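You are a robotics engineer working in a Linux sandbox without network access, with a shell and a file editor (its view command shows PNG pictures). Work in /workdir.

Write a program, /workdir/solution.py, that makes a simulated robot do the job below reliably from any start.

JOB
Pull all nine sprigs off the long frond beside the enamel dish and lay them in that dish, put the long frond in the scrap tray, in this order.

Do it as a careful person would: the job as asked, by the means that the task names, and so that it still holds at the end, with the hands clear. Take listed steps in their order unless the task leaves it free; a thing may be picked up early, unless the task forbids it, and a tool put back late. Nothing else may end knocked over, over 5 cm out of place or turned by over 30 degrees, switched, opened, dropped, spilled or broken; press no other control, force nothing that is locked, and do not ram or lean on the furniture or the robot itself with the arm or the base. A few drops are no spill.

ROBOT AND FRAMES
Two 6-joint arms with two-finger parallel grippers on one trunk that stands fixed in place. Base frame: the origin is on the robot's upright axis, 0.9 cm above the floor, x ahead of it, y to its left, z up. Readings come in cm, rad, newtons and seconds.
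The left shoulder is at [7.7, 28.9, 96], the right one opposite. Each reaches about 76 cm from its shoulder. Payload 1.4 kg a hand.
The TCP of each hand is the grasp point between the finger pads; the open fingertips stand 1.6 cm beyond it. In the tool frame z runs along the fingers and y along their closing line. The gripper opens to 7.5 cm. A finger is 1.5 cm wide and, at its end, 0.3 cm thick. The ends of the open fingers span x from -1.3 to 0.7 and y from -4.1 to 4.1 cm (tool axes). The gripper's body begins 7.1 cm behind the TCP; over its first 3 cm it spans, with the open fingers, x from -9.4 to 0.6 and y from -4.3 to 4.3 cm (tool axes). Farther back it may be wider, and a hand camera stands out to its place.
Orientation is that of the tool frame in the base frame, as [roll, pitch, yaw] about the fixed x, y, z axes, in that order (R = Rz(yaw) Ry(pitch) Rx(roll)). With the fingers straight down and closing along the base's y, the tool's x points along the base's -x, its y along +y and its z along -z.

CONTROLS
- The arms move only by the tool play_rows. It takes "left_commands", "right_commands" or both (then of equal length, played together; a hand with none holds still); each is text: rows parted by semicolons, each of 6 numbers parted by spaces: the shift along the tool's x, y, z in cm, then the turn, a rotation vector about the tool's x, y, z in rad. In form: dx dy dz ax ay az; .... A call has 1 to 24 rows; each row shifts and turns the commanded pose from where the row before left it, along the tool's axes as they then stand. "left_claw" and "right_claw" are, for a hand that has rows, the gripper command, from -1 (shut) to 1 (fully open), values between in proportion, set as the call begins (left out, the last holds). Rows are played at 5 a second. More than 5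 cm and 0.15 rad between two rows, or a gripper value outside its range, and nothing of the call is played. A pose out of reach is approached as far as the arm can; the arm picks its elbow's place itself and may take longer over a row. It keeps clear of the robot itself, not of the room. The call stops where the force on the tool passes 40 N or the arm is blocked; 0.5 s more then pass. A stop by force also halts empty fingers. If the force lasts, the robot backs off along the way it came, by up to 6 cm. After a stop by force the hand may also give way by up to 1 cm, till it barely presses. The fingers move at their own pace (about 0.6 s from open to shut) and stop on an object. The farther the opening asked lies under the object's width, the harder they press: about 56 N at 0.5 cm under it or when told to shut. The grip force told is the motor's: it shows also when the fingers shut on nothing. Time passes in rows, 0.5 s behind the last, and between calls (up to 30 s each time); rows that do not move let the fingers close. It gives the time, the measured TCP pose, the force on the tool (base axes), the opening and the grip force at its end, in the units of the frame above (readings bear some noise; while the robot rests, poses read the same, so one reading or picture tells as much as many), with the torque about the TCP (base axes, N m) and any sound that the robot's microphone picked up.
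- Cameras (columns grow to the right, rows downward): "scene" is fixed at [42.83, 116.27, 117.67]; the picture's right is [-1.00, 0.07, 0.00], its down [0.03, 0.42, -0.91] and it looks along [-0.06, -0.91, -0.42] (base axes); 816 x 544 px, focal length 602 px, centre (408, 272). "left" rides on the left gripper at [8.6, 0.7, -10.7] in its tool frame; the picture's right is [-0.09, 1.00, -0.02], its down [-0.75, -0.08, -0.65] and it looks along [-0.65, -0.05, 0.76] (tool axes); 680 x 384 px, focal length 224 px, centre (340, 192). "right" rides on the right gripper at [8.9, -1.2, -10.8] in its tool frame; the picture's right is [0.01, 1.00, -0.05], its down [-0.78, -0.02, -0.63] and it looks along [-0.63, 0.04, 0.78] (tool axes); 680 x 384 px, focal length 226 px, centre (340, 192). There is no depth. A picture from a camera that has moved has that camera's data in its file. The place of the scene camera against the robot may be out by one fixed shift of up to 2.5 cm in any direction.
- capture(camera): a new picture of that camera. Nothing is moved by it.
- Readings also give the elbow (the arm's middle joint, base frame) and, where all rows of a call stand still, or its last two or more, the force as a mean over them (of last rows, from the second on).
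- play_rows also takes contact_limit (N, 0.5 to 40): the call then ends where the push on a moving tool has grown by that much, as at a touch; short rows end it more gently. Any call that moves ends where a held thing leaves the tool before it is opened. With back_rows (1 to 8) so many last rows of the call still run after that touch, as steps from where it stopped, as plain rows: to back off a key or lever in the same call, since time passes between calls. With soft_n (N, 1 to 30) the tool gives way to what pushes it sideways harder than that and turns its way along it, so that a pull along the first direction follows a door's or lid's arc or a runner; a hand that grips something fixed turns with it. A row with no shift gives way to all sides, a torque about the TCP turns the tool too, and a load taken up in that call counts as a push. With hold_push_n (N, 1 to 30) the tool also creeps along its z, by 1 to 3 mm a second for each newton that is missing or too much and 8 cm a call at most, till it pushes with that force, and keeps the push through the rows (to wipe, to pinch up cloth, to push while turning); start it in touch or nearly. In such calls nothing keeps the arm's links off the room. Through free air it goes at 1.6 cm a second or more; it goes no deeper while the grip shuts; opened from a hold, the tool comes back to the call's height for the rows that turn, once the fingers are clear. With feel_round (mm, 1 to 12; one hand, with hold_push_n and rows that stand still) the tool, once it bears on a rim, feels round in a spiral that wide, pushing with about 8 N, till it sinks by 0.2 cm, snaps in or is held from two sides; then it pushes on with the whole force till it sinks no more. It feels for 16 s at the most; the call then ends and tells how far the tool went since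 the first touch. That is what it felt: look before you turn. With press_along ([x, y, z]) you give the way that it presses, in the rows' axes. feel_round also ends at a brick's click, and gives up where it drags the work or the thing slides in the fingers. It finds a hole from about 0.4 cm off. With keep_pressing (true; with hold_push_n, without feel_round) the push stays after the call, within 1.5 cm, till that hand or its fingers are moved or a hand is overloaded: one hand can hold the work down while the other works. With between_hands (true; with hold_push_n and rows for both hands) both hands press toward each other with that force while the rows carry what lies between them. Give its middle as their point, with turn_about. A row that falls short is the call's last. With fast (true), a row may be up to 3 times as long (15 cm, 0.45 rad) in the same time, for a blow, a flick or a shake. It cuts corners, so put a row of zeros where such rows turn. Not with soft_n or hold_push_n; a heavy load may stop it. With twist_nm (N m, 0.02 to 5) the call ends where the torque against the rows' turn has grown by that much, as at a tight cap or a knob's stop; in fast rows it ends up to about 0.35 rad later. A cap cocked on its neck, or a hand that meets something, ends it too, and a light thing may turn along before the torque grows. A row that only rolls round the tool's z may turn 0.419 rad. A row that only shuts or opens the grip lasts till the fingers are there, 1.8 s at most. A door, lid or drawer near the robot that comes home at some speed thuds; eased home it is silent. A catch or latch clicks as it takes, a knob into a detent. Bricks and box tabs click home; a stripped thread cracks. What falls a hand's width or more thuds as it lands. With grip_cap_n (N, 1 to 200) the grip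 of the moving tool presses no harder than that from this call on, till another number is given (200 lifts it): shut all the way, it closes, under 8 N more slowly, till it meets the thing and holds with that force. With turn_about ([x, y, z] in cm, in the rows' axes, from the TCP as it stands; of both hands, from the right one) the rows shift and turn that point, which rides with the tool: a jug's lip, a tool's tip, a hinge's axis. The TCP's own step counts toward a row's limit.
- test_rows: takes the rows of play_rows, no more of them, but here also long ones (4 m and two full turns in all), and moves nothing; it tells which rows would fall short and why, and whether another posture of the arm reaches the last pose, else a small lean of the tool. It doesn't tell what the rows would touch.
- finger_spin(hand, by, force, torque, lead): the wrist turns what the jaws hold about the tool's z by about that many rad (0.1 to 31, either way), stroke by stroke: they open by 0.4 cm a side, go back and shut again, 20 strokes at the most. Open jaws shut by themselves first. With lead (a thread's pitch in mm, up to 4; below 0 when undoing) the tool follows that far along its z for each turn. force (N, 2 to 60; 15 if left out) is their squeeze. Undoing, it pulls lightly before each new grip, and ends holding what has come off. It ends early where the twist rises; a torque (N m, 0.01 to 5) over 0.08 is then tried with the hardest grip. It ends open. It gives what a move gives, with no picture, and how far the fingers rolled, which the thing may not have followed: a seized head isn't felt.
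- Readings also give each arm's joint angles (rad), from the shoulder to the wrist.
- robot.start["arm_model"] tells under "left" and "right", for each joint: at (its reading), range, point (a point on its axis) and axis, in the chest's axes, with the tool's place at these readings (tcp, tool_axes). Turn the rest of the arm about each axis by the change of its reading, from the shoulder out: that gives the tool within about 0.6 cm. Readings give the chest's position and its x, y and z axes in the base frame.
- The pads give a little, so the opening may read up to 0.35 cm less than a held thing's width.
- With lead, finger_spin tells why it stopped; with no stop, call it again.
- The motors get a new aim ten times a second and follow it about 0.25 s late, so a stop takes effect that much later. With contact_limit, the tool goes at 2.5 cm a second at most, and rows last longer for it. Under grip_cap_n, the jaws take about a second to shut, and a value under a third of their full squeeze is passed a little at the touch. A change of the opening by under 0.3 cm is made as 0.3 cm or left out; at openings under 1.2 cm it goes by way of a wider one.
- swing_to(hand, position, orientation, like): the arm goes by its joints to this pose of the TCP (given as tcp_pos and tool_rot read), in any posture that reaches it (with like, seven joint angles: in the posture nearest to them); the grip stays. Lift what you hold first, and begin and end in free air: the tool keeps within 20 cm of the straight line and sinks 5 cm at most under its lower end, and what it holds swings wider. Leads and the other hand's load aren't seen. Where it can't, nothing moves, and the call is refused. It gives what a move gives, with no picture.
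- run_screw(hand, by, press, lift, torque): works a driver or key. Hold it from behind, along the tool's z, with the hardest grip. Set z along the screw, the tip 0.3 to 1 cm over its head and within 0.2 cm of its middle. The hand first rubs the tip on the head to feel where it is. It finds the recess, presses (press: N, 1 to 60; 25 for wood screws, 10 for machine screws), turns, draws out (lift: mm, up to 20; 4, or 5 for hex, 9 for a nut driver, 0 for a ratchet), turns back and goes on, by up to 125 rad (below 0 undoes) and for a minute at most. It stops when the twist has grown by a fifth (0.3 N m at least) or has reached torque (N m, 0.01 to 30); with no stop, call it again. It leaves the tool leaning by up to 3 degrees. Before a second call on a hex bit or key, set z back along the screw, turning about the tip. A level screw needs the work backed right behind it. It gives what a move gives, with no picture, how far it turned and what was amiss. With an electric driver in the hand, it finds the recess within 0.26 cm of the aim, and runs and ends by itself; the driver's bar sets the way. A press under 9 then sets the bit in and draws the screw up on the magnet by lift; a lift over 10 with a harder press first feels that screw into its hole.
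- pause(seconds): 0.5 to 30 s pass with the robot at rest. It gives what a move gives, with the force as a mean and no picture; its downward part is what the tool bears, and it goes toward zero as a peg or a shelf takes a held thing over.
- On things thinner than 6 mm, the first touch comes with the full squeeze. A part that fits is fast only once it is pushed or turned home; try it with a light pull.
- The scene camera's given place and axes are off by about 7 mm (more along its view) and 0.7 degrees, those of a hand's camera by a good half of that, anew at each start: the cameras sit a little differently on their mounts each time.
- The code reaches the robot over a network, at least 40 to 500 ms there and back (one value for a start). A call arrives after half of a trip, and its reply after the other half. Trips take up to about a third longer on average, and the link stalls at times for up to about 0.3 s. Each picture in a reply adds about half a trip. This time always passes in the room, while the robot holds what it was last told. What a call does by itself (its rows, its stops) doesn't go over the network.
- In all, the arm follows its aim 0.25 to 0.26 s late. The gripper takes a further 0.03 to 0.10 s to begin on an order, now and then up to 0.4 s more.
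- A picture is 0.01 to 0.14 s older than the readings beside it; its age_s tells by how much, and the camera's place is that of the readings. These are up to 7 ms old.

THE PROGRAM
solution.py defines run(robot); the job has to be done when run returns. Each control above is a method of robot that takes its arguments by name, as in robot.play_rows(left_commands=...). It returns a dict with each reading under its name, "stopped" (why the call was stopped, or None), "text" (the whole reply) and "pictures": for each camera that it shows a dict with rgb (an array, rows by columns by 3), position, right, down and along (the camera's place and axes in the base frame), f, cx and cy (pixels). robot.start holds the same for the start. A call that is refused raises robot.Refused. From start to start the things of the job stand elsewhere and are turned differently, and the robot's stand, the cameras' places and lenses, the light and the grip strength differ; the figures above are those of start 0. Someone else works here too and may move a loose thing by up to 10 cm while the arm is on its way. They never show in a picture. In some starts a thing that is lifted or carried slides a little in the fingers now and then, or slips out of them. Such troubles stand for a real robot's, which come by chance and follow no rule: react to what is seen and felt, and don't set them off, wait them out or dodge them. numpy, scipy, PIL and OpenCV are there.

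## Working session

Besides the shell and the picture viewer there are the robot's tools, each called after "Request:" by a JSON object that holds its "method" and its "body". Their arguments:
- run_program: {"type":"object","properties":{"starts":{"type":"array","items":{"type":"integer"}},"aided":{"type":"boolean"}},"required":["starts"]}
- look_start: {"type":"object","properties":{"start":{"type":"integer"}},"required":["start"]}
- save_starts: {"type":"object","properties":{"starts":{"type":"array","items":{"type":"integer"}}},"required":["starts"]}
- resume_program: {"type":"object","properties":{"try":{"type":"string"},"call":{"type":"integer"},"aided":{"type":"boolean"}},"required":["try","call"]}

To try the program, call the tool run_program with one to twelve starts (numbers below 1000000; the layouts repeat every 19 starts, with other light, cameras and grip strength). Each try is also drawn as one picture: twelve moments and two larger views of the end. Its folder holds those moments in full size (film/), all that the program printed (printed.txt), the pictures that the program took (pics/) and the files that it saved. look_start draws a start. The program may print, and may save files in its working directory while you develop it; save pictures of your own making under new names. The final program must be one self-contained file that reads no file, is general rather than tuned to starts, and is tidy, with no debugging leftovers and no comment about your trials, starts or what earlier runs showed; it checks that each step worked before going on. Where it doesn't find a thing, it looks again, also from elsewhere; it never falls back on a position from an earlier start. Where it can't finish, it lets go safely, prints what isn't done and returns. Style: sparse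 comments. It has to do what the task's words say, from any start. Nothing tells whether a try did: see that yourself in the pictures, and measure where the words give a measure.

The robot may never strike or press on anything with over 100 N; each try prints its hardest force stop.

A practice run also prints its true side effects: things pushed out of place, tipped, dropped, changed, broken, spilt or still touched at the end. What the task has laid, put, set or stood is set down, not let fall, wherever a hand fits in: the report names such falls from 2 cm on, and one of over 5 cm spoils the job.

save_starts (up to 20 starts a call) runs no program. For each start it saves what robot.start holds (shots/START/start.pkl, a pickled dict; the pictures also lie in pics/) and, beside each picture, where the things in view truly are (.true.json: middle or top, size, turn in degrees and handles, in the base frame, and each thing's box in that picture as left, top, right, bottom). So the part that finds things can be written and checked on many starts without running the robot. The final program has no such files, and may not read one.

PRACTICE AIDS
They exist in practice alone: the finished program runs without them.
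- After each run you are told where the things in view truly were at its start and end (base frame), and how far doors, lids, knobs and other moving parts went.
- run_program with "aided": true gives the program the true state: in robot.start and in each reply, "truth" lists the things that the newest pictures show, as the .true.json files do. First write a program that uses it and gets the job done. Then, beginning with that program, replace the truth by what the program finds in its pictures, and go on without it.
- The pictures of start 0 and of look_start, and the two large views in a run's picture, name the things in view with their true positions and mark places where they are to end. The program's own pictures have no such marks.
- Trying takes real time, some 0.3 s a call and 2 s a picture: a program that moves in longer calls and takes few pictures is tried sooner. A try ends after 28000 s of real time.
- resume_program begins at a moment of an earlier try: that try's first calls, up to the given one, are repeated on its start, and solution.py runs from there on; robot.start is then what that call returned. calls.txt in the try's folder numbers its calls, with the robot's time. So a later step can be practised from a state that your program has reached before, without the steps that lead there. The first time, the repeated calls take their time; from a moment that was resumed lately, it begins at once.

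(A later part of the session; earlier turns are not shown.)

```bash
cd /workdir; cat parts/p1* parts/p2*
```

```text
"""Pull the sprigs off the frond, lay them in the enamel dish, put the stem in the scrap tray.

The right hand learns the frond's shape from several pictures and holds it by its butt just
over the dish. The left hand lines up on one sprig after another by its own camera, pulls it
off and lays it down; then it takes the bare stem over. Lengths are in cm, angles in rad.
"""
import contextlib
import itertools

import cv2
import numpy as np
from scipy import ndimage
from scipy.optimize import least_squares
from scipy.spatial.transform import Rotation

UP = np.array([0.0, 0.0, 1.0])
FINGERS_DOWN = np.diag([-1.0, 1.0, -1.0])
FULL_OPENING = 7.5
# Places in the tool frame.
FINGERTIP, FINGER_POINT = np.array([0.0, 0.0, 1.6]), np.array([0.7, 0.0, 1.6])
PAD, CAMERA = np.array([-0.6, 0.0, -0.2]), np.array([8.8, 0.0, -10.8])


class Setback(Exception):
    """A step did not work out."""


# ---------------------------------------------------------------- geometry

def unit(v):
    v = np.asarray(v, float)
    return v / (np.linalg.norm(v, axis=-1, keepdims=True) + 1e-12)


def dot(a, b):
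    return (a * b).sum(-1)


def wrap(angle):
    return (angle + np.pi) % (2 * np.pi) - np.pi


def heading(angle):
    return np.array([np.cos(angle), np.sin(angle), 0.0])


def rot(vector):
    return cv2.Rodrigues(np.array(vector, float))[0]


def rotvec(matrix):
    return Rotation.from_matrix(matrix).as_rotvec()


def lifted(xy, z=0.0):
    xy = np.asarray(xy, float)
    return np.concatenate([xy, np.full(xy.shape[:-1] + (1,), z)], -1)


def convex(xy):
    return cv2.convexHull(np.float32(xy))[:, 0].astype(float)


def plane_grid(x_range, y_range, per_cm, z=0.0):
    x, y = np.meshgrid(np.arange(*x_range, 1 / per_cm), np.arange(*y_range, 1 / per_cm))
    return np.dstack([x, y, np.full_like(x, z)])


def blur(image, sigma):
    return cv2.GaussianBlur(np.float32(image), (0, 0), sigma)


def disc(radius):
    return cv2.getStructuringElement(cv2.MORPH_ELLIPSE, (2 * int(round(radius)) + 1,) * 2)


def softened(residuals, scale):
    return residuals / np.sqrt(1 + (residuals / scale) ** 2)


class Pose:
    def __init__(self, p=(0.0, 0.0, 0.0), R=np.eye(3)):
        self.p, self.R = np.array(p, float), np.array(R, float)

    @staticmethod
    def level(p, yaw):
        return Pose(p, rot(yaw * UP))

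    def __call__(self, points):
        return np.asarray(points, float) @ self.R.T + self.p

    def __matmul__(self, other):
        return Pose(self(other.p), self.R @ other.R)

    @property
    def inverse(self):
        return Pose(-self.p @ self.R, self.R.T)

    @property
    def yaw(self):
        return np.arctan2(self.R[1, 0], self.R[0, 0])

    def shifted(self, by):
        return Pose(self.p + by, self.R)

    def turned(self, vector, about):
        turn = rot(vector)
        return Pose(about + turn @ (self.p - about), turn @ self.R)


def hand_at(spot, yaw, lean=0.0, side_lean=0.0, part=FINGERTIP):
    """Tool pose with a part of the hand at a spot and the camera looking toward yaw."""
    R = rot(yaw * UP) @ rot([side_lean, 0, 0]) @ rot([0, -lean, 0]) @ FINGERS_DOWN
    return Pose(spot - R @ part, R)


def squared(tool):
    """The tool rolled about its pads so that both fingers are at one height."""
    across = tool.R[:, 1]
    return tool.turned(np.cross(across, unit(across * [1, 1, 0])), tool(PAD))


def hovering(tool, z):
    return tool.shifted((z - tool(FINGER_POINT)[2]) * UP)


def hand_yaw(tool):
    return np.arctan2(-tool.R[1, 0] - tool.R[0, 1], tool.R[1, 1] - tool.R[0, 0])


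def hand_path(start, goal, step, turn):
    """Poses along a straight line; the hand turns by way of facing ahead, as its wrist needs."""
    yaws = hand_yaw(start), hand_yaw(goal)
    first, last = (rot(-yaw * UP) @ pose.R for yaw, pose in zip(yaws, (start, goal)))
    tilt = rotvec(first.T @ last)
    angle = np.linalg.norm(first @ tilt + (yaws[1] - yaws[0]) * UP)
    count = int(np.ceil(max(np.linalg.norm(goal.p - start.p) / step, angle / turn, 1)))
    return [Pose(start.p + part * (goal.p - start.p), rot(yaw * UP) @ first @ rot(part * tilt))
            for part, yaw in zip(np.linspace(0, 1, count + 1), np.linspace(*yaws, count + 1))]


class HandShape:
    """Boxes in the tool frame round the fingers, body, wrist and camera."""

    def __init__(self, opening):
        half = opening / 2
        boxes = np.array([
            [-3.0, 0.7, half + 0.9, -1.2, 1.0], [-6.0, 0.7, min(half + 2.0, 4.8), -4.0, -1.2],
            [-8.5, 0.7, min(half + 3.0, 4.8), -7.1, -4.0], [-9.5, 0.7, 4.6, -10.2, -7.1],
            [-8.0, -0.8, 3.6, -15.0, -10.2], [-10.0, 1.2, 5.6, -28.0, -15.0],
            [7.0, 10.6, 2.6, -12.6, -9.0], [0.0, 7.0, 1.2, -12.5, -10.0]])
        self.low = np.c_[boxes[:, 0], -boxes[:, 2], boxes[:, 3]]
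        self.high = np.c_[boxes[:, 1], boxes[:, 2], boxes[:, 4]]
        parts = np.array(list(itertools.product((0, 0.5, 1), repeat=3)))
        self.points = (self.low[:, None] + parts * (self.high - self.low)[:, None]).reshape(-1, 3)

    def distance(self, tool, points):
        local = tool.inverse(points)[:, None]
        outside = np.maximum(self.low - local, local - self.high)
        inside = np.minimum(outside.max(-1), 0)
        return (np.linalg.norm(np.maximum(outside, 0), axis=-1) + inside).min()


class Chain:
    """Closed-form inverse kinematics of one arm."""

    LEAST_ELBOW = 0.70

    def __init__(self, start, side):
        model = start["arm_model"][side]
        chest = Pose(start["chest position"], np.array(start["chest axes"]).T)
        limits = np.array(model["range"], float)
        free = limits[:, 1] > limits[:, 0]
        self.low, self.high = limits[free].T.copy()
        self.low[2] = self.LEAST_ELBOW
        points = chest(model["point"])[free]
        axes = (np.array(model["axis"], float) @ chest.R.T)[free]
        tool = chest @ Pose(model["tcp"], np.array(model["tool_axes"]).T)
        wrist = points[5] + axes[5] * dot(points[4] - points[5], axes[5])
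        self.base = np.r_[points[0, :2], points[1, 2]]
        self.offset = np.linalg.norm(points[1] - self.base)
        self.links = np.linalg.norm(np.diff(np.vstack([points[1:4], wrist]), axis=0), axis=1)
        self.wrist = tool.inverse(wrist)
        _, _, pitch, _, sway = self.wrist_frame(tool.p, tool.R)
        self.signs = np.sign(dot(axes, np.array([UP, pitch, pitch, pitch, sway, -tool.R[:, 2]])))
        self.zero = 0.0
        self.zero = np.array(model["at"], float)[free] - self.joints(tool.p, tool.R)

    def wrist_frame(self, p, R):
        wrist = p + R @ self.wrist - self.base
        radial = unit(wrist * [1, 1, 0])
        pitch = np.cross(UP, radial)
        link = unit(R[..., 2] - pitch * dot(R[..., 2], pitch)[..., None])
        return wrist, radial, pitch, link, np.cross(link, pitch)

    def joints(self, p, R):
        wrist, radial, pitch, link, sway = self.wrist_frame(p, R)
        upper, fore, last = self.links
        end = wrist - last * link
        out, up = dot(end, radial) - self.offset, end[..., 2]
        cosine = (out ** 2 + up ** 2 - upper ** 2 - fore ** 2) / (2 * upper * fore)
        elbow = np.arccos(np.clip(cosine, -1, 1)) - np.maximum(cosine - 1, 0)
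        shoulder = np.arctan2(out, up) - np.arctan2(fore * np.sin(elbow), upper + fore * np.cos(elbow))
        return self.zero + self.signs * np.stack([
            np.arctan2(radial[..., 1], radial[..., 0]), shoulder, elbow,
            np.pi - np.arctan2(dot(link, radial), -link[..., 2]) - shoulder - elbow,
            np.arcsin(np.clip(dot(R[..., 2], pitch), -1, 1)),
            np.arctan2(-dot(sway, R[..., 1]), -dot(sway, R[..., 0]))], -1)

    def slack(self, p, R):
        """Angle left to the nearest joint limit or to the robot's chest; below zero the pose is out of reach."""
        q, camera = self.joints(p, R), p + R @ CAMERA - self.base
        off_chest = np.maximum(camera[..., 0] - 12, camera[..., 2] + 8.5) / 12
        return np.minimum(np.minimum(q - self.low, self.high - q).min(-1), off_chest)

    def drawn_in(self, pose):
        """The pose itself, or the nearest one toward the shoulder that is within reach."""
        spots = pose.p + np.outer(np.arange(0, 16, 0.2), unit((self.base - pose.p) * [1, 1, 0]))
        return Pose(spots[(self.slack(spots, pose.R) > 0).argmax()], pose.R)

    def wrist_axes(self, tool):
        _, _, pitch, _, sway = self.wrist_frame(tool.p, tool.R)
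        return np.array([pitch, sway, tool.R[:, 2]])


# ---------------------------------------------------------------- robot

MOST_ROWS = 24


def stated_camera(picture):
    axes = np.array([picture[name] for name in ("right", "down", "along")], float).T
    return Pose(picture["position"], Rotation.from_matrix(axes).as_matrix())


class View:
    """One picture with its camera, and colour measures balanced on the grey gripper."""

    def __init__(self, picture, camera, tool, opening, wrist_axes):
        self.picture, self.camera, self.tool = picture, camera, tool
        self.opening, self.wrist_axes = opening, wrist_axes
        self.f = float(picture["f"])
        self.centre = np.array([picture["cx"], picture["cy"]], float) - 0.5
        self.rgb = np.asarray(picture["rgb"])  #dbg
        logs = np.log(blur(picture["rgb"], 0.6) + 8)
        self.light = logs @ np.float32([0.4, 0.4, 0.2])
        body = tool(plane_grid((-8.6, -7.4), (-2.5, 2.5), 4, 0.3)[..., ::-1])
        grey = np.nanmedian(self.sample(logs, body).reshape(-1, 3), 0)
        logs -= grey
        self.green = logs @ np.float32([-0.75, 1, -0.25])
        self.blue = logs @ np.float32([-0.6, -0.4, 1])
        self.leaf = np.clip((self.green - 0.08) / 0.26, 0, 1)
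        ridge = cv2.morphologyEx(blur(self.green, 0.8), cv2.MORPH_TOPHAT, disc(9))
        self.stalk = np.clip((ridge - 0.04) / 0.08, 0, 1) * (cv2.dilate(self.green, disc(2)) < 0.29)
        self.clutter = np.zeros(self.leaf.shape, bool)
        dull = (np.abs(blur(self.green, 1)) < 0.12) & (np.abs(blur(self.blue, 1)) < 0.13)
        self.light -= grey.mean()
        dull &= self.light < 0.45
        self.near_hand = self.hand_outline()
        self.hidden = cv2.morphologyEx(np.uint8(dull), cv2.MORPH_OPEN, disc(1)) & self.near_hand

    def hand_outline(self):
        mask = np.zeros(self.light.shape, np.uint8)
        half = self.opening / 2
        parts = [list(itertools.product((-9.5, 1.0), (-6, 6), (-11.5, -6.6)))]
        for side in (-1, 1):
            ends = itertools.product((-1.6, 1.1), (side * (half - 0.5), side * (half + 0.9)), (2.1,))
            roots = itertools.product((-9.5, 1.1), (side * (half - 0.5), side * (half + 4)), (-7.1,))
            parts.append(list(ends) + list(roots))
        for corners in parts:
            cv2.fillConvexPoly(mask, np.int32(convex(self.pixels(self.tool(corners)))), 1)
        return mask

    def pixels(self, points):
        local = self.camera.inverse(points)
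        return self.centre + self.f * local[..., :2] / np.maximum(local[..., 2:], 0.05)

    def rays(self, pixels):
        return unit(lifted((pixels - self.centre) / self.f, 1.0) @ self.camera.R.T)

    def sample(self, image, points):
        """The image at a grid of points in the room; nan outside the picture."""
        return cv2.remap(np.float32(image), np.float32(self.pixels(points)), None,
                         cv2.INTER_LINEAR, borderValue=(np.nan,) * 4)

    def unhidden(self, image, margin=1):
        return np.where(cv2.dilate(self.hidden, disc(margin)) > 0, np.nan, image)

    def uncluttered(self, image, margin=1):
        return np.where(self.clutter, np.nan, self.unhidden(image, margin))


class Arm:
    """Moves one arm in poses that allow for the measured skew of its wrist."""

    def __init__(self, robot, side):
        self.robot, self.side, self.other = robot, side, None
        self.chain = Chain(robot.start, side)
        self.skew = np.zeros(3)
        self.camera_shift = np.zeros(3)
        self.pops, self.opening, self.last_full = 0, FULL_OPENING, None
        self.read(robot.start)
        self.command = self.reading
        self.mount = self.reading.inverse @ stated_camera(robot.start["pictures"][side])

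    def read(self, reply):
        angles = reply[self.side + "_tool_rot"]
        self.reading = Pose(reply[self.side + "_tcp_pos"], Rotation.from_euler("xyz", angles).as_matrix())
        if not self.empty:
            self.last_full = self.pose
        self.opening = float(reply[self.side + "_gripper_width"])
        self.pops += sum(line.count("pop") for line in reply["text"].splitlines() if line.startswith("heard:"))

    def skewed(self, pose, way=1):
        return pose.turned(way * self.skew @ self.chain.wrist_axes(pose), pose.p)

    @property
    def pose(self):
        return self.skewed(self.reading)

    @property
    def empty(self):
        return self.opening < 0.1

    @property
    def aim(self):
        return self.skewed(self.command)

    def slack(self, pose):
        pose = self.skewed(pose, -1)
        return float(self.chain.slack(pose.p, pose.R))

    def bearing(self, spot):
        return np.arctan2(spot[1] - self.chain.base[1], spot[0] - self.chain.base[0])

    def play(self, rows, **options):
        text = "; ".join(" ".join(f"{value:.5f}" for value in row) for row in rows)
        reply = self.robot.play_rows(**{self.side + "_commands": text}, **options)
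        self.read(reply)
        self.other.read(reply)
        for row in rows:
            self.command = self.command @ Pose(row[:3], rot(row[3:]))
        if reply["stopped"] or "out of reach" in reply["text"]:
            note("     SHORT", reply["stopped"] or [line for line in reply["text"].splitlines() if "out of reach" in line][0][55:])  #dbg
            self.command = self.reading
        if reply["stopped"]:
            raise Setback(f"the {self.side} arm stopped: {reply['stopped']}")

    def move(self, pose, speed=16.0, via=()):
        path = [self.command]
        for goal in (*via, pose):
            for waypoint in hand_path(path[-1], self.skewed(goal, -1), speed / 5, min(0.13, 0.012 * speed))[1:]:
                path += hand_path(path[-1], self.chain.drawn_in(waypoint), 4.5, 0.145)[1:]
        rows = [np.r_[(b.p - a.p) @ a.R, rotvec(a.R.T @ b.R)] for a, b in itertools.pairwise(path)]
        for first in range(0, len(rows), MOST_ROWS):
            self.play(rows[first:first + MOST_ROWS])
        if np.linalg.norm(self.reading.p - self.command.p) > 1.4: note("     SHORT", self.side, self.reading.p - self.command.p, self.slack(pose))  #dbg

    def shift(self, by, speed=6.0):
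        self.move(self.aim.shifted(by), speed)

    def settle(self, pose, speed=6.0, within=0.12, tries=3):
        """Go to a pose and work off the lag that the joints' friction leaves."""
        if np.linalg.norm(pose.p - self.pose.p) > 1.5:
            self.move(pose.shifted(0.25 * UP * (pose.p[2] > self.pose.p[2] - 1)), speed)
        for attempt in range(tries):
            miss = pose.p - self.pose.p
            turn = np.linalg.norm(rotvec(self.aim.R.T @ pose.R))
            if np.abs(miss).max() < within and turn < 0.015:
                break
            lead = np.clip(self.aim.p + miss * (0.8 if attempt > 1 else 1) - pose.p, -1.3, 1.3)
            self.move(pose.shifted(lead), speed)

    def touch_down(self, deepest):
        """Sink in small steps till the hand stops following, then take the push off."""
        held_up = 0
        while self.command.p[2] > deepest - 1.2 and held_up < 2:
            before = self.reading.p[2]
            self.shift(-0.25 * UP)
            stuck = before - self.reading.p[2] < 0.07 and self.reading.p[2] - self.command.p[2] > 0.3
            held_up = held_up + 1 if stuck else 0
        self.shift((self.reading.p[2] - self.command.p[2] - 0.15) * UP)
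        note("   touched", held_up == 2, self.reading.p[2] - deepest)  #dbg

    def park(self, height):
        pose = hand_at(lifted(self.chain.base[:2] * [1, 1.3] + [28, 0], height), 0)
        if np.linalg.norm(pose.p - self.pose.p) > 3:
            self.move(pose)

    def open(self, width):
        claw = float(np.clip(2 * width / FULL_OPENING - 1, -1, 1))
        for _ in range(3):
            if abs(self.opening - min(width, FULL_OPENING)) > 0.3:
                self.play([np.zeros(6)], **{self.side + "_claw": claw})

    def grip(self, force):
        """Shut the jaws with that force; gives the opening once they have come to rest."""
        self.play([np.zeros(6)] * 4, grip_cap_n=force, **{self.side + "_claw": -1})
        for _ in range(3):
            before = self.opening
            self.play([np.zeros(6)] * 2)
            if abs(self.opening - before) < 0.12:
                break
        return self.opening

    def look(self):
        return self.view(self.robot.capture(camera=self.side)["pictures"][self.side])

    def calibrate(self, views):
        """Put the camera's mount right by the fingertips; gives the views anew."""
        shift = fingertip_shift(views)
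        if shift is None or np.abs(self.camera_shift + shift).max() > 2:
            raise Setback(f"the {self.side} fingertips weren't made out")
        self.camera_shift = self.camera_shift + shift
        note("   camera shift", self.side, self.camera_shift)  #dbg
        return [self.view(view.picture) for view in views]

    def view(self, picture):
        self.reading = stated_camera(picture) @ self.mount.inverse
        tool = self.pose
        camera = tool @ self.mount.shifted(self.camera_shift)
        return View(picture, camera, tool, self.opening, self.chain.wrist_axes(tool))

    def viewpoint(self, spot, yaw, height, ahead=0.35):
        """A reachable pose whose camera, that high over a spot, sees it that far off the tool's z."""
        bearing = self.bearing(spot)
        yaw = bearing + np.clip(wrap(yaw - bearing), -1.8, 1.8)
        for lean in np.arange(-0.15, 1.0, 0.05):
            R = rot(lean * heading(bearing - np.pi / 2)) @ rot(yaw * UP) @ FINGERS_DOWN
            ray = R @ [-np.sin(ahead), 0, np.cos(ahead)]
            pose = Pose(spot + ray * height / ray[2] - R @ CAMERA, R)
            if self.slack(pose) > 0.06:
                return pose
        return None

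    def look_at(self, spot, yaw, height, ahead=0.35):
        pose = self.viewpoint(np.asarray(spot, float), yaw, height, ahead)
        if pose is not None:
            self.move(pose)
        return self.look()
```

```bash
cd /workdir; cat dev/mock.py; cat dev/ed.py dev/build.py
```

```text
# logic-level mock: true perception, kinematic grasping, clearance checks
exec(open('/workdir/dev/t12.py').read())
import traceback,functools
STATE={};VERB=[False]
def truth_error(*a,**k): return ''
def note(*a):
    if VERB[0] or str(a[0]).split()[0] in('SETBACK','FAILED','ATTACHED','STRAY'): print('   ',W.step,*a)
    if a[0]=='==': W.step=a[1];W.steps.append(a[1])
class World:
    class Refused(Exception): pass
    def __init__(s,n,faults):
        s.start=pickle.load(open(f'shots/{n}/start.pkl','rb'));s.start.setdefault('text','')
        l,r,s.site,fr=layout(n);s.arm={'left':l,'right':r};s.pose={k:a.reading for k,a in s.arm.items()};s.w={'left':7.5,'right':7.5}
        s.frond=fr;s.z=fr.p[2];s.holds={};s.loose={};s.carry={};s.t=0;s.calls=0;s.pics=0;s.step='';s.steps=[];s.seen={};s.faults=faults;s.rng=np.random.default_rng(n)
    att=property(lambda s:[i for i in range(9) if i not in s.loose])
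    def flag(s,what,v,lim):
        k=(s.step,what)
        if v<lim-1.5 and '-f' in sys.argv: print('FLAG',k,len(s.att),round(v,1),*[(n,s.site.strip.inverse(P.p).round(1),round(np.degrees(hand_yaw(P))),P.R[:,2].round(2)) for n,P in s.pose.items()])
        if v<lim: s.seen[k]=min(s.seen.get(k,9),round(float(v),2))
    def drop(s):
        p=s.site.resting_pose(s.frond);s.frond=p
    def check(s,side):
        P=s.pose[side];H=HandShape(s.w[side]);o='left' if side=='right' else 'right';HO=HandShape(s.w[o])
        s.flag('reach '+side,s.arm[side].chain.slack(P.p,P.R),-.02)
        s.flag('hands',min(H.distance(P,s.pose[o](HO.points)),HO.distance(s.pose[o],P(H.points))),2)
        s.flag('bench '+side,P(H.points)[:,2].min()-s.z,-.5)
        rims=np.vstack([v.pose(v.edge) for v in(s.site.dish,s.site.tray)]);s.flag('rim '+side,min(H.distance(P,rims),np.linalg.norm(rims-P(FINGERTIP),axis=1).min()),.3)
        pts=s.frond(F.outline(s.att)[::8]+.5*UP)
        for name,q in (('bowl '+side,P(H.points)),('bowl frond',pts)):
            a,b,c=s.site.strip.inverse(q).T;s.flag(name,np.where((a>-25)&(c<14),b+np.interp(c,(4,9),(14,11)),9).min(),-.5)
        for k in s.pose:
            if k not in s.holds: 
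                h=HandShape(s.w[k]);h.low,h.high=h.low[2:],h.high[2:];s.flag('frond-'+k,h.distance(s.pose[k],pts),1.2)
        if s.holds and side=='right' and 'left' in s.carry and s.carry['left'][0] in s.loose:
            s.flag('frond-finger',min(np.linalg.norm((pts-s.pose['left']([0,y*2.2,0]))[:,:2],axis=1).min() for y in(-1,1)),2.0)
        for y in(-1,1):
            q=P([.7,y*s.w[side]/2,1.6]);d=s.site.dish.pose.inverse(q)
            if abs(s.site.dish.edge_distance(d)+.3)<.9: s.flag('tip-rim '+side,d[2]-2.9,1.2)
        if s.holds: s.flag('front',-s.site.strip.inverse(s.frond([[15,0,0]]+[F.leaves[i].mean(0) for i in s.att]))[:,1].max(),-11)
        if s.holds: s.flag('frond-rim',np.linalg.norm(pts[:,None]-rims,axis=2).min(),1.2)
    def play_rows(s,grip_cap_n=None,**kw):
        side='left' if 'left_commands' in kw else 'right';text='';stop=None;s.calls+=1;s.t+=.7
        for f in list(s.faults):
            if f(s,side): s.faults.remove(f)
        for row in np.array([r.split() for r in kw[side+'_commands'].split(';')],float):
            assert np.linalg.norm(row[:3])<=5 and np.linalg.norm(row[3:])<=.15,row
            s.cmd=getattr(s,'cmd',dict(s.pose));P=s.cmd[side]=s.cmd[side]@Pose(row[:3],rot(row[3:]));s.t+=.2
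            low=P([[-1.3,0,1.6],[.7,0,1.6]])[:,2].min();floor=s.z+.4*any(v.edge_distance(v.pose.inverse(P.p))<0 for v in(s.site.dish,s.site.tray))
            P=s.pose[side]=P.shifted(max(floor-low,0)*UP)
            if side in s.holds:
                if len(s.holds)>1: s.flag('tug',-np.abs(row).max(),-.01)
                s.frond=P@s.holds[side]
            if side in s.carry:
                i,h=s.carry[side]
                if i not in s.loose and row.any(): text='heard: pop'
                if row.any(): s.loose[i]=P@h
            s.check(side)
        if side+'_claw' in kw:
            w=(kw[side+'_claw']+1)*3.75;P=s.pose[side];tip=s.frond.inverse(P(FINGERTIP))
            if w>0:
                s.w[side]=w
                if s.holds.pop(side,None) and not s.holds: s.flag('fall',s.z-s.frond(STEM_MIDDLE)[2],-2.4);s.drop()
                if side in s.carry: s.let(side)
            elif side not in s.holds and side not in s.carry:
                s.w[side]=0
                d=[np.linalg.norm(s.loose.get(i,s.frond)(F.leaves[i].mean(0))-P(FINGERTIP)) for i in range(9)];i=int(np.argmin(d))
                if abs(tip[1])<1 and -2.5<tip[2]<1 and 0<tip[0]<33: s.holds[side]=P.inverse@s.frond;s.w[side]=.45
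                elif d[i]<2.8: s.carry[side]=(i,P.inverse@s.loose.get(i,s.frond));s.w[side]=3.8
        out={'stopped':stop,'text':text}
        for k,P in s.pose.items(): out.update({k+'_tcp_pos':P.p,k+'_tool_rot':Rotation.from_matrix(P.R).as_euler('xyz'),k+'_gripper_width':s.w[k]})
        return out
    def let(s,side):
        i,_=s.carry.pop(side)
        if i in s.loose: s.loose[i]=Pose.level(lifted(s.loose[i].p[:2],s.z),s.loose[i].yaw)
    def capture(s,camera): s.pics+=1;return {'pictures':{camera:None}}
class MView:
    leaf=None
    def __init__(s,arm): s.tool=arm.pose;s.camera=arm.pose@arm.mount;s.wrist_axes=np.eye(3)
    def unhidden(s,x): return x
    def sample(s,image,grid):
        from scipy.spatial import cKDTree
        if not W.loose: return np.zeros(grid.shape[:2])
        P=np.vstack([p(F.leaves[i]) for i,p in W.loose.items()]);return np.float32(cKDTree(P[:,:2]).query(grid[...,:2],distance_upper_bound=.1)[0]<.1)
Arm.view=lambda s,p:MView(s);Arm.calibrate=lambda s,v:v
true_of=lambda v:(W.site.dish if isinstance(v,Dish) else W.site.tray).pose
Vessel.find=lambda s,*a:true_of(s);Vessel.fit=lambda s,*a:true_of(s);Dish.mark_clutter=lambda *a:None
def spot_frond(view,near,sprigs,yaw=None): note('spot',near,W.frond(STEM_MIDDLE));return W.frond if np.linalg.norm(W.frond(STEM_MIDDLE)-near)<20 else None
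def _init(s,v,r): s.leaves,s.hulls,s.skew,s.pose=F.leaves,F.hulls,np.zeros(3),W.frond
Frond.__init__=_init;Frond.last=[np.zeros(6)]
Frond.track=lambda s,v,pose,*a:(W.frond,1.) if np.linalg.norm(pose(STEM_MIDDLE)-W.frond(STEM_MIDDLE))<3 else (pose,.3)
Frond.leafiness=lambda s,v,p:np.array([.7*(i not in W.loose) for i in range(9)])
def when(step,count,calls,act):
    st={'n':0}
    def f(s,side):
        if s.step==step and s.steps.count(step)==count:
            st['n']+=1
            if st['n']>calls: act(s);return True
    return f
def slip(s):
    for k in s.holds: s.w[k]=0
    s.holds.clear();s.drop()
def slip_sprig(s):
    for k in list(s.carry): s.let(k);s.w[k]=0
def nudge(what,d):
    def act(s):
        if what=='frond': s.frond=s.frond.shifted(lifted(d))
        else: getattr(s.site,what).pose=getattr(s.site,what).pose.shifted(lifted(d))
    return act
def shed(i):
    def act(s): s.loose[i]=Pose.level(lifted(s.frond.p[:2],s.z),s.frond.yaw)
    return act
FAULTS=dict(none=lambda:[],nudge=lambda:[when('pick_up_frond',1,1,nudge('frond',[-5,-4])),when('lay',1,3,nudge('dish',[-4,4])),when('scrap_stem',1,3,nudge('tray',[2,9]))],
  slip=lambda:[when('pluck',1,1,slip),when('pluck',9,7,slip),when('lay',3,1,slip_sprig),when('scrap_stem',1,3,slip)],
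  shed=lambda:[when('pluck',1,0,shed(1)),when('pluck',1,1,shed(8)),when('take_stem_over',1,0,slip)])
args=sys.argv[1:];VERB[0]='-v' in args
for n in [int(a) for a in args[1:] if a[0]!='-']:
    W=World(n,FAULTS[args[0]]());t0=time.time()
    try: run(W)
    except Exception: traceback.print_exc()
    D=W.site.dish;T=W.site.tray
    print(n,'in dish',sum(D.edge_distance(D.pose.inverse(p(F.leaves[i]))).max()<0 for i,p in W.loose.items()),'stem',T.edge_distance(T.pose.inverse(W.frond([[0,0,0],[33,0,0]]))).max().round(1),'regrips',W.steps.count('take_butt_back'),f"{W.t:.0f}s {W.calls} calls {W.pics} pics cpu {time.time()-t0:.0f}",*[f"{a}/{b}:{v}" for (a,b),v in W.seen.items()],flush=True)
def edit(name, *pairs):
    import glob
    p=glob.glob(f'/workdir/parts/{name}*')[0] if '/' not in name else name; s=open(p).read()
    for a,b in zip(pairs[::2],pairs[1::2]):
        if isinstance(a,tuple):
            i=s.index(a[0]); j=s.index(a[1],i); s=s[:i]+b+s[j:]
        else:
            assert s.count(a)==1,(s.count(a),a); s=s.replace(a,b)
    open(p,'w').write(s)
import sys, glob, re
mode = sys.argv[1] if len(sys.argv) > 1 else 'dev'
src = "".join(open(f).read().rstrip('\n') + "\n\n\n" for f in sorted(glob.glob('/workdir/parts/p*.py'))).rstrip('\n') + "\n"
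if mode == 'final':
    src = "".join(l for l in src.splitlines(True) if not l.rstrip().endswith('#dbg'))
else:
    for f in sys.argv[2:]: src += "\n" + open(f).read()
    src += open('/workdir/dev/wrap.py').read()
compile(src, 'solution.py', 'exec')
open('/workdir/solution.py', 'w').write(src)
print(len(src.splitlines()), 'lines')
```

```bash
cd /workdir; cat parts/p4*
```

```text
# ---------------------------------------------------------------- the frond's shape and pose

STEM_LENGTH, STEM_RADIUS, SPRIG_HEIGHT = 33.0, 0.3, 1.8
STEM_MIDDLE = np.array([STEM_LENGTH / 2, 0, STEM_RADIUS])
# Frond frame: from under the butt, x along the stem. Roughly where each sprig joins and has its middle.
SPRIG_ROOTS = np.outer([7.0, 7.0, 14.4, 14.4, 21.9, 21.9, 28.8, 28.8, STEM_LENGTH], [1, 0])
SPRIG_MIDDLES = np.array([[9.5, -5], [9, 5], [17, -4.5], [16.5, 5], [24.5, -4], [25, 4],
                          [32, -3.5], [32, 3], [38, 0]])
POINTS_PER_CM = 14


def sprig_distances(xy):
    along = unit(SPRIG_MIDDLES - SPRIG_ROOTS)
    offset = xy[..., None, :] - SPRIG_MIDDLES
    return np.linalg.norm(offset - np.clip(dot(offset, along), -1, 1)[..., None] * along, axis=-1)


def spot_frond(view, near, sprigs, yaw=None):
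    """Rough pose of a frond with the given sprigs that lies somewhere round a spot on the bench, or None."""
    middle = np.array([STEM_LENGTH / 2, 0, SPRIG_HEIGHT / 3])

    def contrast(inner, outer):
        return inner / max(inner.sum(), 1) - 1.5 * outer / max(outer.sum(), 1)

    def template(xy):
        xy = xy + middle[:2]
        sprig = sprig_distances(xy)[..., sprigs].min(-1, initial=99)
        stem = np.hypot(xy[..., 0] - np.clip(xy[..., 0], 0, STEM_LENGTH), xy[..., 1])
        return np.dstack([contrast(sprig < 1.9, (sprig > 2.9) & (sprig < 6)), contrast(stem < 0.6, (stem > 1) & (stem < 2))])

    grid = near + plane_grid((-32, 32), (-42, 42), 2.5, middle[2])
    evidence = view.sample(blur(np.dstack([view.leaf, view.stalk]) * ~view.clutter[..., None], 1), grid)
    favour = 1 / (1 + (np.linalg.norm(grid - near, axis=-1) / 28) ** 4)
    yaws = np.arange(-np.pi, np.pi, 0.05) if yaw is None else yaw + np.arange(-1.2, 1.2, 0.03)
    score, pose = best_placement(evidence, grid, template, yaws, favour)
    note("   spot", score, pose.p, np.degrees(pose.yaw))  #dbg
    return pose @ Pose(-middle) if score > (0.35 if sprigs else 0.13) else None


def follow_features(views, grid):
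    """Pixels of the same spots in several views, matched on a plane grid; nan where not seen."""
    textures, leaves, masks = [], [], []
    for view in views:
        light = view.sample(view.unhidden(view.light, 2), grid)
        good = np.isfinite(light) & (unit(view.camera.p - grid)[..., 2] > 0.55)
        light = np.where(np.isfinite(light), light, np.nanmedian(light))
        light -= blur(light, 6)
        textures.append(np.uint8(np.clip(128 + 45 * light / np.sqrt(blur(light ** 2, 8) + 1e-3), 0, 255)))
        leaves.append(blur(np.nan_to_num(view.sample(view.leaf, grid)) * good, 3))
        masks.append(cv2.erode(np.uint8(good), disc(7)))
    flow = dict(winSize=(13, 13), maxLevel=2, flags=cv2.OPTFLOW_USE_INITIAL_FLOW)
    steps = np.array([grid[0, 1], grid[1, 0]]) - grid[0, 0]
    tracks = []
    for texture, leaf, mask in zip(textures, leaves, masks):
        spots = cv2.goodFeaturesToTrack(texture, 160, 0.05, 8, mask=mask, blockSize=7)
        if spots is None:
            continue
        spots, seen = spots[:, 0], []
        for view, other, other_leaf, other_mask in zip(views, textures, leaves, masks):
            shift = np.float32(cv2.minMaxLoc(cv2.matchTemplate(np.pad(other_leaf, 30), leaf, cv2.TM_CCORR))[3]) - 30
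            there, found, error = cv2.calcOpticalFlowPyrLK(texture, other, spots, spots + shift, **flow)
            back = cv2.calcOpticalFlowPyrLK(other, texture, there, there - shift, **flow)[0]
            good = (found[:, 0] > 0) & (error[:, 0] < 22) & (np.linalg.norm(back - spots, axis=1) < 0.5)
            good &= ndimage.map_coordinates(other_mask, there.T[::-1], order=0) > 0
            seen.append(np.where(good[:, None], view.pixels(grid[0, 0] + there @ steps), np.nan))
        tracks += [track for track in np.stack(seen, 1) if np.isfinite(track[:, 0]).sum() >= 3]
    if len(tracks) < 100:
        raise Setback("the pictures of the frond don't match")
    return np.array(tracks)


def adjust_cameras(views, stated, tracks, x):
    """Bundle adjustment that keeps the cameras near their stated poses; gives the well-fixed points."""
    seen = np.isfinite(tracks[..., 0])

    def triangulate(x):
        for view, camera, own in zip(views, stated, x[3:].reshape(-1, 6)):
            turn = 0.07 * x[:3] @ view.wrist_axes + 0.012 * own[:3]
            view.camera = camera.turned(turn, view.tool.p).shifted(0.3 * own[3:])
        rays = np.stack([view.rays(np.nan_to_num(tracks[:, i])) for i, view in enumerate(views)], 1)
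        across = (np.eye(3) - rays[..., None] * rays[..., None, :]) * seen[..., None, None]
        centres = np.einsum("tvij,vj->ti", across, [view.camera.p for view in views])
        points = np.linalg.solve(across.sum(1), centres[..., None])[..., 0]
        return points, np.nan_to_num(np.stack([view.pixels(points) for view in views], 1) - tracks)

    def misses(x, tolerance):
        errors = triangulate(x)[1]
        errors = errors / np.sqrt(1 + (errors ** 2).sum((1, 2), keepdims=True) / tolerance ** 2)
        return np.r_[errors[seen].ravel() / 0.4, x]

    for tolerance in (15, 4, 1.1):
        x = least_squares(misses, x, args=(tolerance,), max_nfev=6).x
    points, errors = triangulate(x)
    return x, points[np.abs(errors).max((1, 2)) < 0.6]


def consensus(views, images, grid):
    """What most views see at the points of a grid, and how much they disagree."""
    samples = np.array([view.sample(image, grid) for view, image in zip(views, images)])
    steepness = np.float32([unit(view.camera.p - grid)[..., 2] for view in views])
    weights = trust = steepness ** 4 * np.isfinite(samples[..., 0]) + 1e-6
    samples = np.nan_to_num(samples)
    for _ in range(3):
        mean = (samples * trust[..., None]).sum(0) / trust.sum(0)[..., None]
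        apart = ((samples - mean) ** 2).sum(-1)
        trust = weights / (apart + 0.02)
    return mean, (weights * apart / (apart + 0.04)).sum(0) / weights.sum(0)


class Frond:
    """The leaves of each sprig as points in the frond's frame, learnt from views of it on the bench."""

    def __init__(self, views, rough):
        stated = [view.camera for view in views]
        x = np.zeros(3 + 6 * len(views))
        for _ in range(2):
            tracks = follow_features(views, rough(plane_grid((-5, 45), (-13, 13), 10, 0.5)))
            x, points = adjust_cameras(views, stated, tracks, x)
        note("   BA", len(tracks), len(points), np.degrees(0.07 * x[:3]), np.abs(x[3:]).max())  #dbg
        self.skew = 0.07 * x[:3]
        bench = self.bench_plane(views, points, rough)
        images = [np.dstack([view.unhidden(2 * view.green, 2), view.light]) for view in views]
        whole = bench(plane_grid((-3, 43), (-11, 11), 4))
        for view, image in zip(views, images):
            image -= np.nanmedian(view.sample(image, whole)[view.sample(view.unhidden(view.leaf), whole) < 0.1], 0)
        self.pose = self.stem_line(views, images, bench)
        self.sweep(views, images)
        cloud = self.cloud(range(len(SPRIG_ROOTS)))
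        note("   learnt likeness", np.array([likeness(*compare(view, self.pose, *cloud, 0.1)[2:]) for view in views]))  #dbg
        if min(likeness(*compare(view, self.pose, *cloud, 0.1)[2:]) for view in views) < 0.75:
            raise Setback("the frond moved while it was looked at")

    @staticmethod
    def bench_plane(views, points, rough):
        leafy = np.nanmedian([view.sample(cv2.dilate(view.leaf, disc(4)), points[None])[0] for view in views], 0)
        local = rough.inverse(points[leafy < 0.2]) - [20, 0, 0]
        if len(local) < 10:
            raise Setback("the bench under the frond wasn't made out")

        def misses(k):
            return np.r_[softened((local[:, 2] - local[:, :2] @ k[:2] - k[2]) / 0.1, 1.5), k[:2] / 0.02]

        plane = least_squares(misses, [0, 0, np.median(local[:, 2])]).x
        note("   plane", np.degrees(plane[:2]), plane[2], len(local), np.median(np.abs(misses(plane))))  #dbg
        return rough @ Pose().turned([plane[1], -plane[0], 0], np.array([20, 0, 0])).shifted(plane[2] * UP)

    @staticmethod
    def stem_line(views, images, bench):
        grid = plane_grid((-6, 30), (-3, 3), 20, STEM_RADIUS)
        colour = consensus(views, images, bench(grid))[0]
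        pale_green = np.clip(colour[..., 0], 0, 0.3) * np.clip(2 + colour[..., 1] / 0.25, 0, 1)
        ridge = blur(pale_green, 2)
        ridge -= (np.roll(ridge, 10, 0) + np.roll(ridge, -10, 0)) / 2
        along, columns = grid[0, :, 0], np.arange(grid.shape[1])
        lines = np.array([np.linspace(*ends, len(along)).round().astype(int)
                          for ends in itertools.product(range(len(grid)), repeat=2)])
        rows = lines[ridge[lines, columns].sum(1).argmax()]
        profile = ridge[rows, columns][along < 6]
        end = np.cumsum(profile - np.median(profile[-50:]) / 2).argmin()
        butt, ahead = grid[rows[end], end], grid[rows[-1], -1] - grid[rows[0], 0]
        note("   stem", butt, ridge[rows, columns].mean(), np.median(profile[-50:]))  #dbg
        return bench @ Pose.level(butt - STEM_RADIUS * UP, np.arctan2(ahead[1], ahead[0]))

    def sweep(self, views, images):
        """Give each spot of the frond the height at which the views agree best on its colour."""
        grid = plane_grid((3, 43), (-11, 11), POINTS_PER_CM)
        least = np.full(grid.shape[:2], np.inf)
        green = np.zeros_like(least)
        for height in np.arange(0, 2.4, 0.12):
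            colour, discord = consensus(views, images, self.pose(lifted(grid[..., :2], height)))
            discord = blur(discord, POINTS_PER_CM / 4) + blur(discord, 1) / 4
            better = discord < least
            least[better], green[better], grid[better, 2] = discord[better], colour[better, 0], height
        on_stem = (np.abs(grid[..., 1]) < 0.45) & (grid[..., 0] < STEM_LENGTH)
        leafy = np.uint8(green > np.where(on_stem, 0.8, 0.55) * np.percentile(green, 95))
        leafy = cv2.morphologyEx(leafy, cv2.MORPH_OPEN, disc(2)) > 0
        self.debug = grid, green, leafy  #dbg
        points, patch = grid[leafy], ndimage.label(leafy)[0][leafy]
        distance = sprig_distances(points[:, :2])
        votes = np.zeros((patch.max() + 1, len(SPRIG_ROOTS)))
        np.add.at(votes, (patch, distance.argmin(1)), 1)
        owner = np.where(votes[patch] > 0.25 * votes[patch].max(1, keepdims=True), distance, np.inf).argmin(1)
        self.leaves = [points[(owner == i) & (distance[:, i] < 4.3)] for i in range(len(SPRIG_ROOTS))]
        if min(len(leaves) for leaves in self.leaves) < 3 * POINTS_PER_CM ** 2:
            raise Setback("not every sprig was seen")
        self.hulls = [convex(np.vstack([leaves[:, :2], root])) for leaves, root in zip(self.leaves, SPRIG_ROOTS)]

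    def cloud(self, sprigs):
        """Points on the stem and the given sprigs, the area that each stands for, and which are leaf."""
        along, around = np.meshgrid(np.arange(0, STEM_LENGTH, 0.1), np.linspace(0, 2 * np.pi, 12, endpoint=False))
        radius = STEM_RADIUS * (1 - 0.55 * along / STEM_LENGTH)
        stem = np.dstack([along, radius * np.cos(around), STEM_RADIUS + radius * np.sin(around)]).reshape(-1, 3)
        points = np.vstack([stem] + [self.leaves[i] for i in sprigs])
        areas = np.full(len(points), POINTS_PER_CM ** -2.0)
        areas[:len(stem)] = 0.2 * radius.ravel() / len(around)
        return points, areas, np.arange(len(points)) >= len(stem)

    def outline(self, sprigs):
        """Points along the top of the stem and round the top of the given sprigs."""
        stem = lifted(np.outer(np.arange(0, STEM_LENGTH, 0.2), [1, 0]), 2 * STEM_RADIUS)
        return np.vstack([stem] + [polygon_points(self.hulls[i]) + SPRIG_HEIGHT * UP for i in sprigs])

    def track(self, view, pose, sprigs, about, spread):
        """Refine a pose until the drawn frond covers the pictured one; also tells how well it does.

        spread is the doubt about the pose: shifts along and turns about the frond's axes at a point.
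        """
        cloud, x = self.cloud(sprigs), np.zeros(6)
        for softness in np.geomspace(1.3, 0.1, 16):
            now = pose @ Pose().turned(x[3:], about).shifted(x[:3])
            where, slope, drawn, seen, share = compare(view, now, *cloud, softness)
            change = -np.c_[slope, np.cross(where - about, slope)]
            weight = 80 * share / ((0.25 * drawn.max(initial=0.01)) ** 2 + (seen - drawn) ** 2)
            x += np.linalg.solve(np.diag(spread ** -2) + change.T * weight @ change,
                                 change.T * weight @ (seen - drawn) - x / spread ** 2)
        self.last = [x]  #dbg
        return pose @ Pose().turned(x[3:], about).shifted(x[:3]), likeness(drawn, seen, share)

    def leafiness(self, view, pose):
        """How leafy each sprig's place looks; nan where it is mostly hidden or seen too flatly."""
        image = np.where(view.clutter | view.near_hand, np.nan, view.leaf)
        values = np.full(len(self.leaves), np.nan)
        for sprig, leaves in enumerate(map(pose, self.leaves)):
            seen = view.sample(image, leaves[None])
            if np.isfinite(seen).mean() > 0.4 and unit(view.camera.p - leaves.mean(0))[2] > 0.55:
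                values[sprig] = np.nanmean(seen)
        return values


def polygon_points(corners, step=0.1):
    sides = [np.linspace(a, b, int(np.linalg.norm(b - a) / step) + 1, endpoint=False)
             for a, b in zip(corners, np.roll(corners, -1, 0))]
    return lifted(np.vstack(sides))


def likeness(drawn, seen, share):
    return share @ (drawn * seen) / np.sqrt((share @ drawn ** 2) * (share @ seen ** 2) + 1e-4)


def compare(view, pose, points, areas, is_leaf, softness):
    """Draw a cloud as the view would show it, and blur drawing and picture by softness (cm).

    For pixels near the drawing: their place and the drawing's slope in the cloud's frame,
    both values, and the share that each should have in a fit.
    """
    image, tones = (view.leaf, np.where(is_leaf, 1, 0.35)) if is_leaf.any() else (view.stalk, np.ones(len(points)))
    camera = pose.inverse @ view.camera
    depth = camera.inverse(points)[:, 2]
    pixels = np.round(view.pixels(pose(points))).astype(int)
    inside = (pixels >= 0).all(1) & (pixels < image.shape[::-1]).all(1) & (depth > 3)
    if not inside.any():
        return np.zeros((0, 3)), np.zeros((0, 3)), np.zeros(0), np.zeros(0), np.zeros(0)
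    covers = areas * (view.f / depth) ** 2 * np.where(is_leaf, np.abs(camera.p - points)[:, 2] / depth + 0.1, 1)
    cover, toned, deep = (
        blur(np.bincount(pixels[inside] @ [1, image.shape[1]], (covers * value)[inside], image.size)
             .reshape(image.shape), 0.7) for value in (1, tones, depth))
    drawn = toned / np.maximum(cover, 1)
    clear = np.isfinite(view.uncluttered(image, 2))
    sigma = np.clip(softness * view.f / np.percentile(depth[inside], 20), 1, 20)
    every = np.s_[::int(sigma), ::int(sigma)]
    slope = blur(np.dstack(np.gradient(drawn)[::-1]) * clear[..., None], sigma)[every]
    drawn, seen, cover, deep = np.moveaxis(
        blur(np.dstack([drawn, np.where(clear, image, drawn), cover, deep]), sigma)[every], -1, 0)
    near = (cover > 0.01 * cover.max()) & clear[every]
    rays = (np.argwhere(near)[:, ::-1] * int(sigma) - view.centre) / view.f
    local = lifted(rays, 1.0) * (deep[near] / cover[near])[:, None]
    slope = np.c_[slope[near], -dot(slope[near], rays)] * view.f / local[:, 2:]
    share = np.linalg.norm(local, axis=1) ** -2
    return camera(local), slope @ camera.R.T, drawn[near], seen[near], share / (share.sum() + 1e-3)
```

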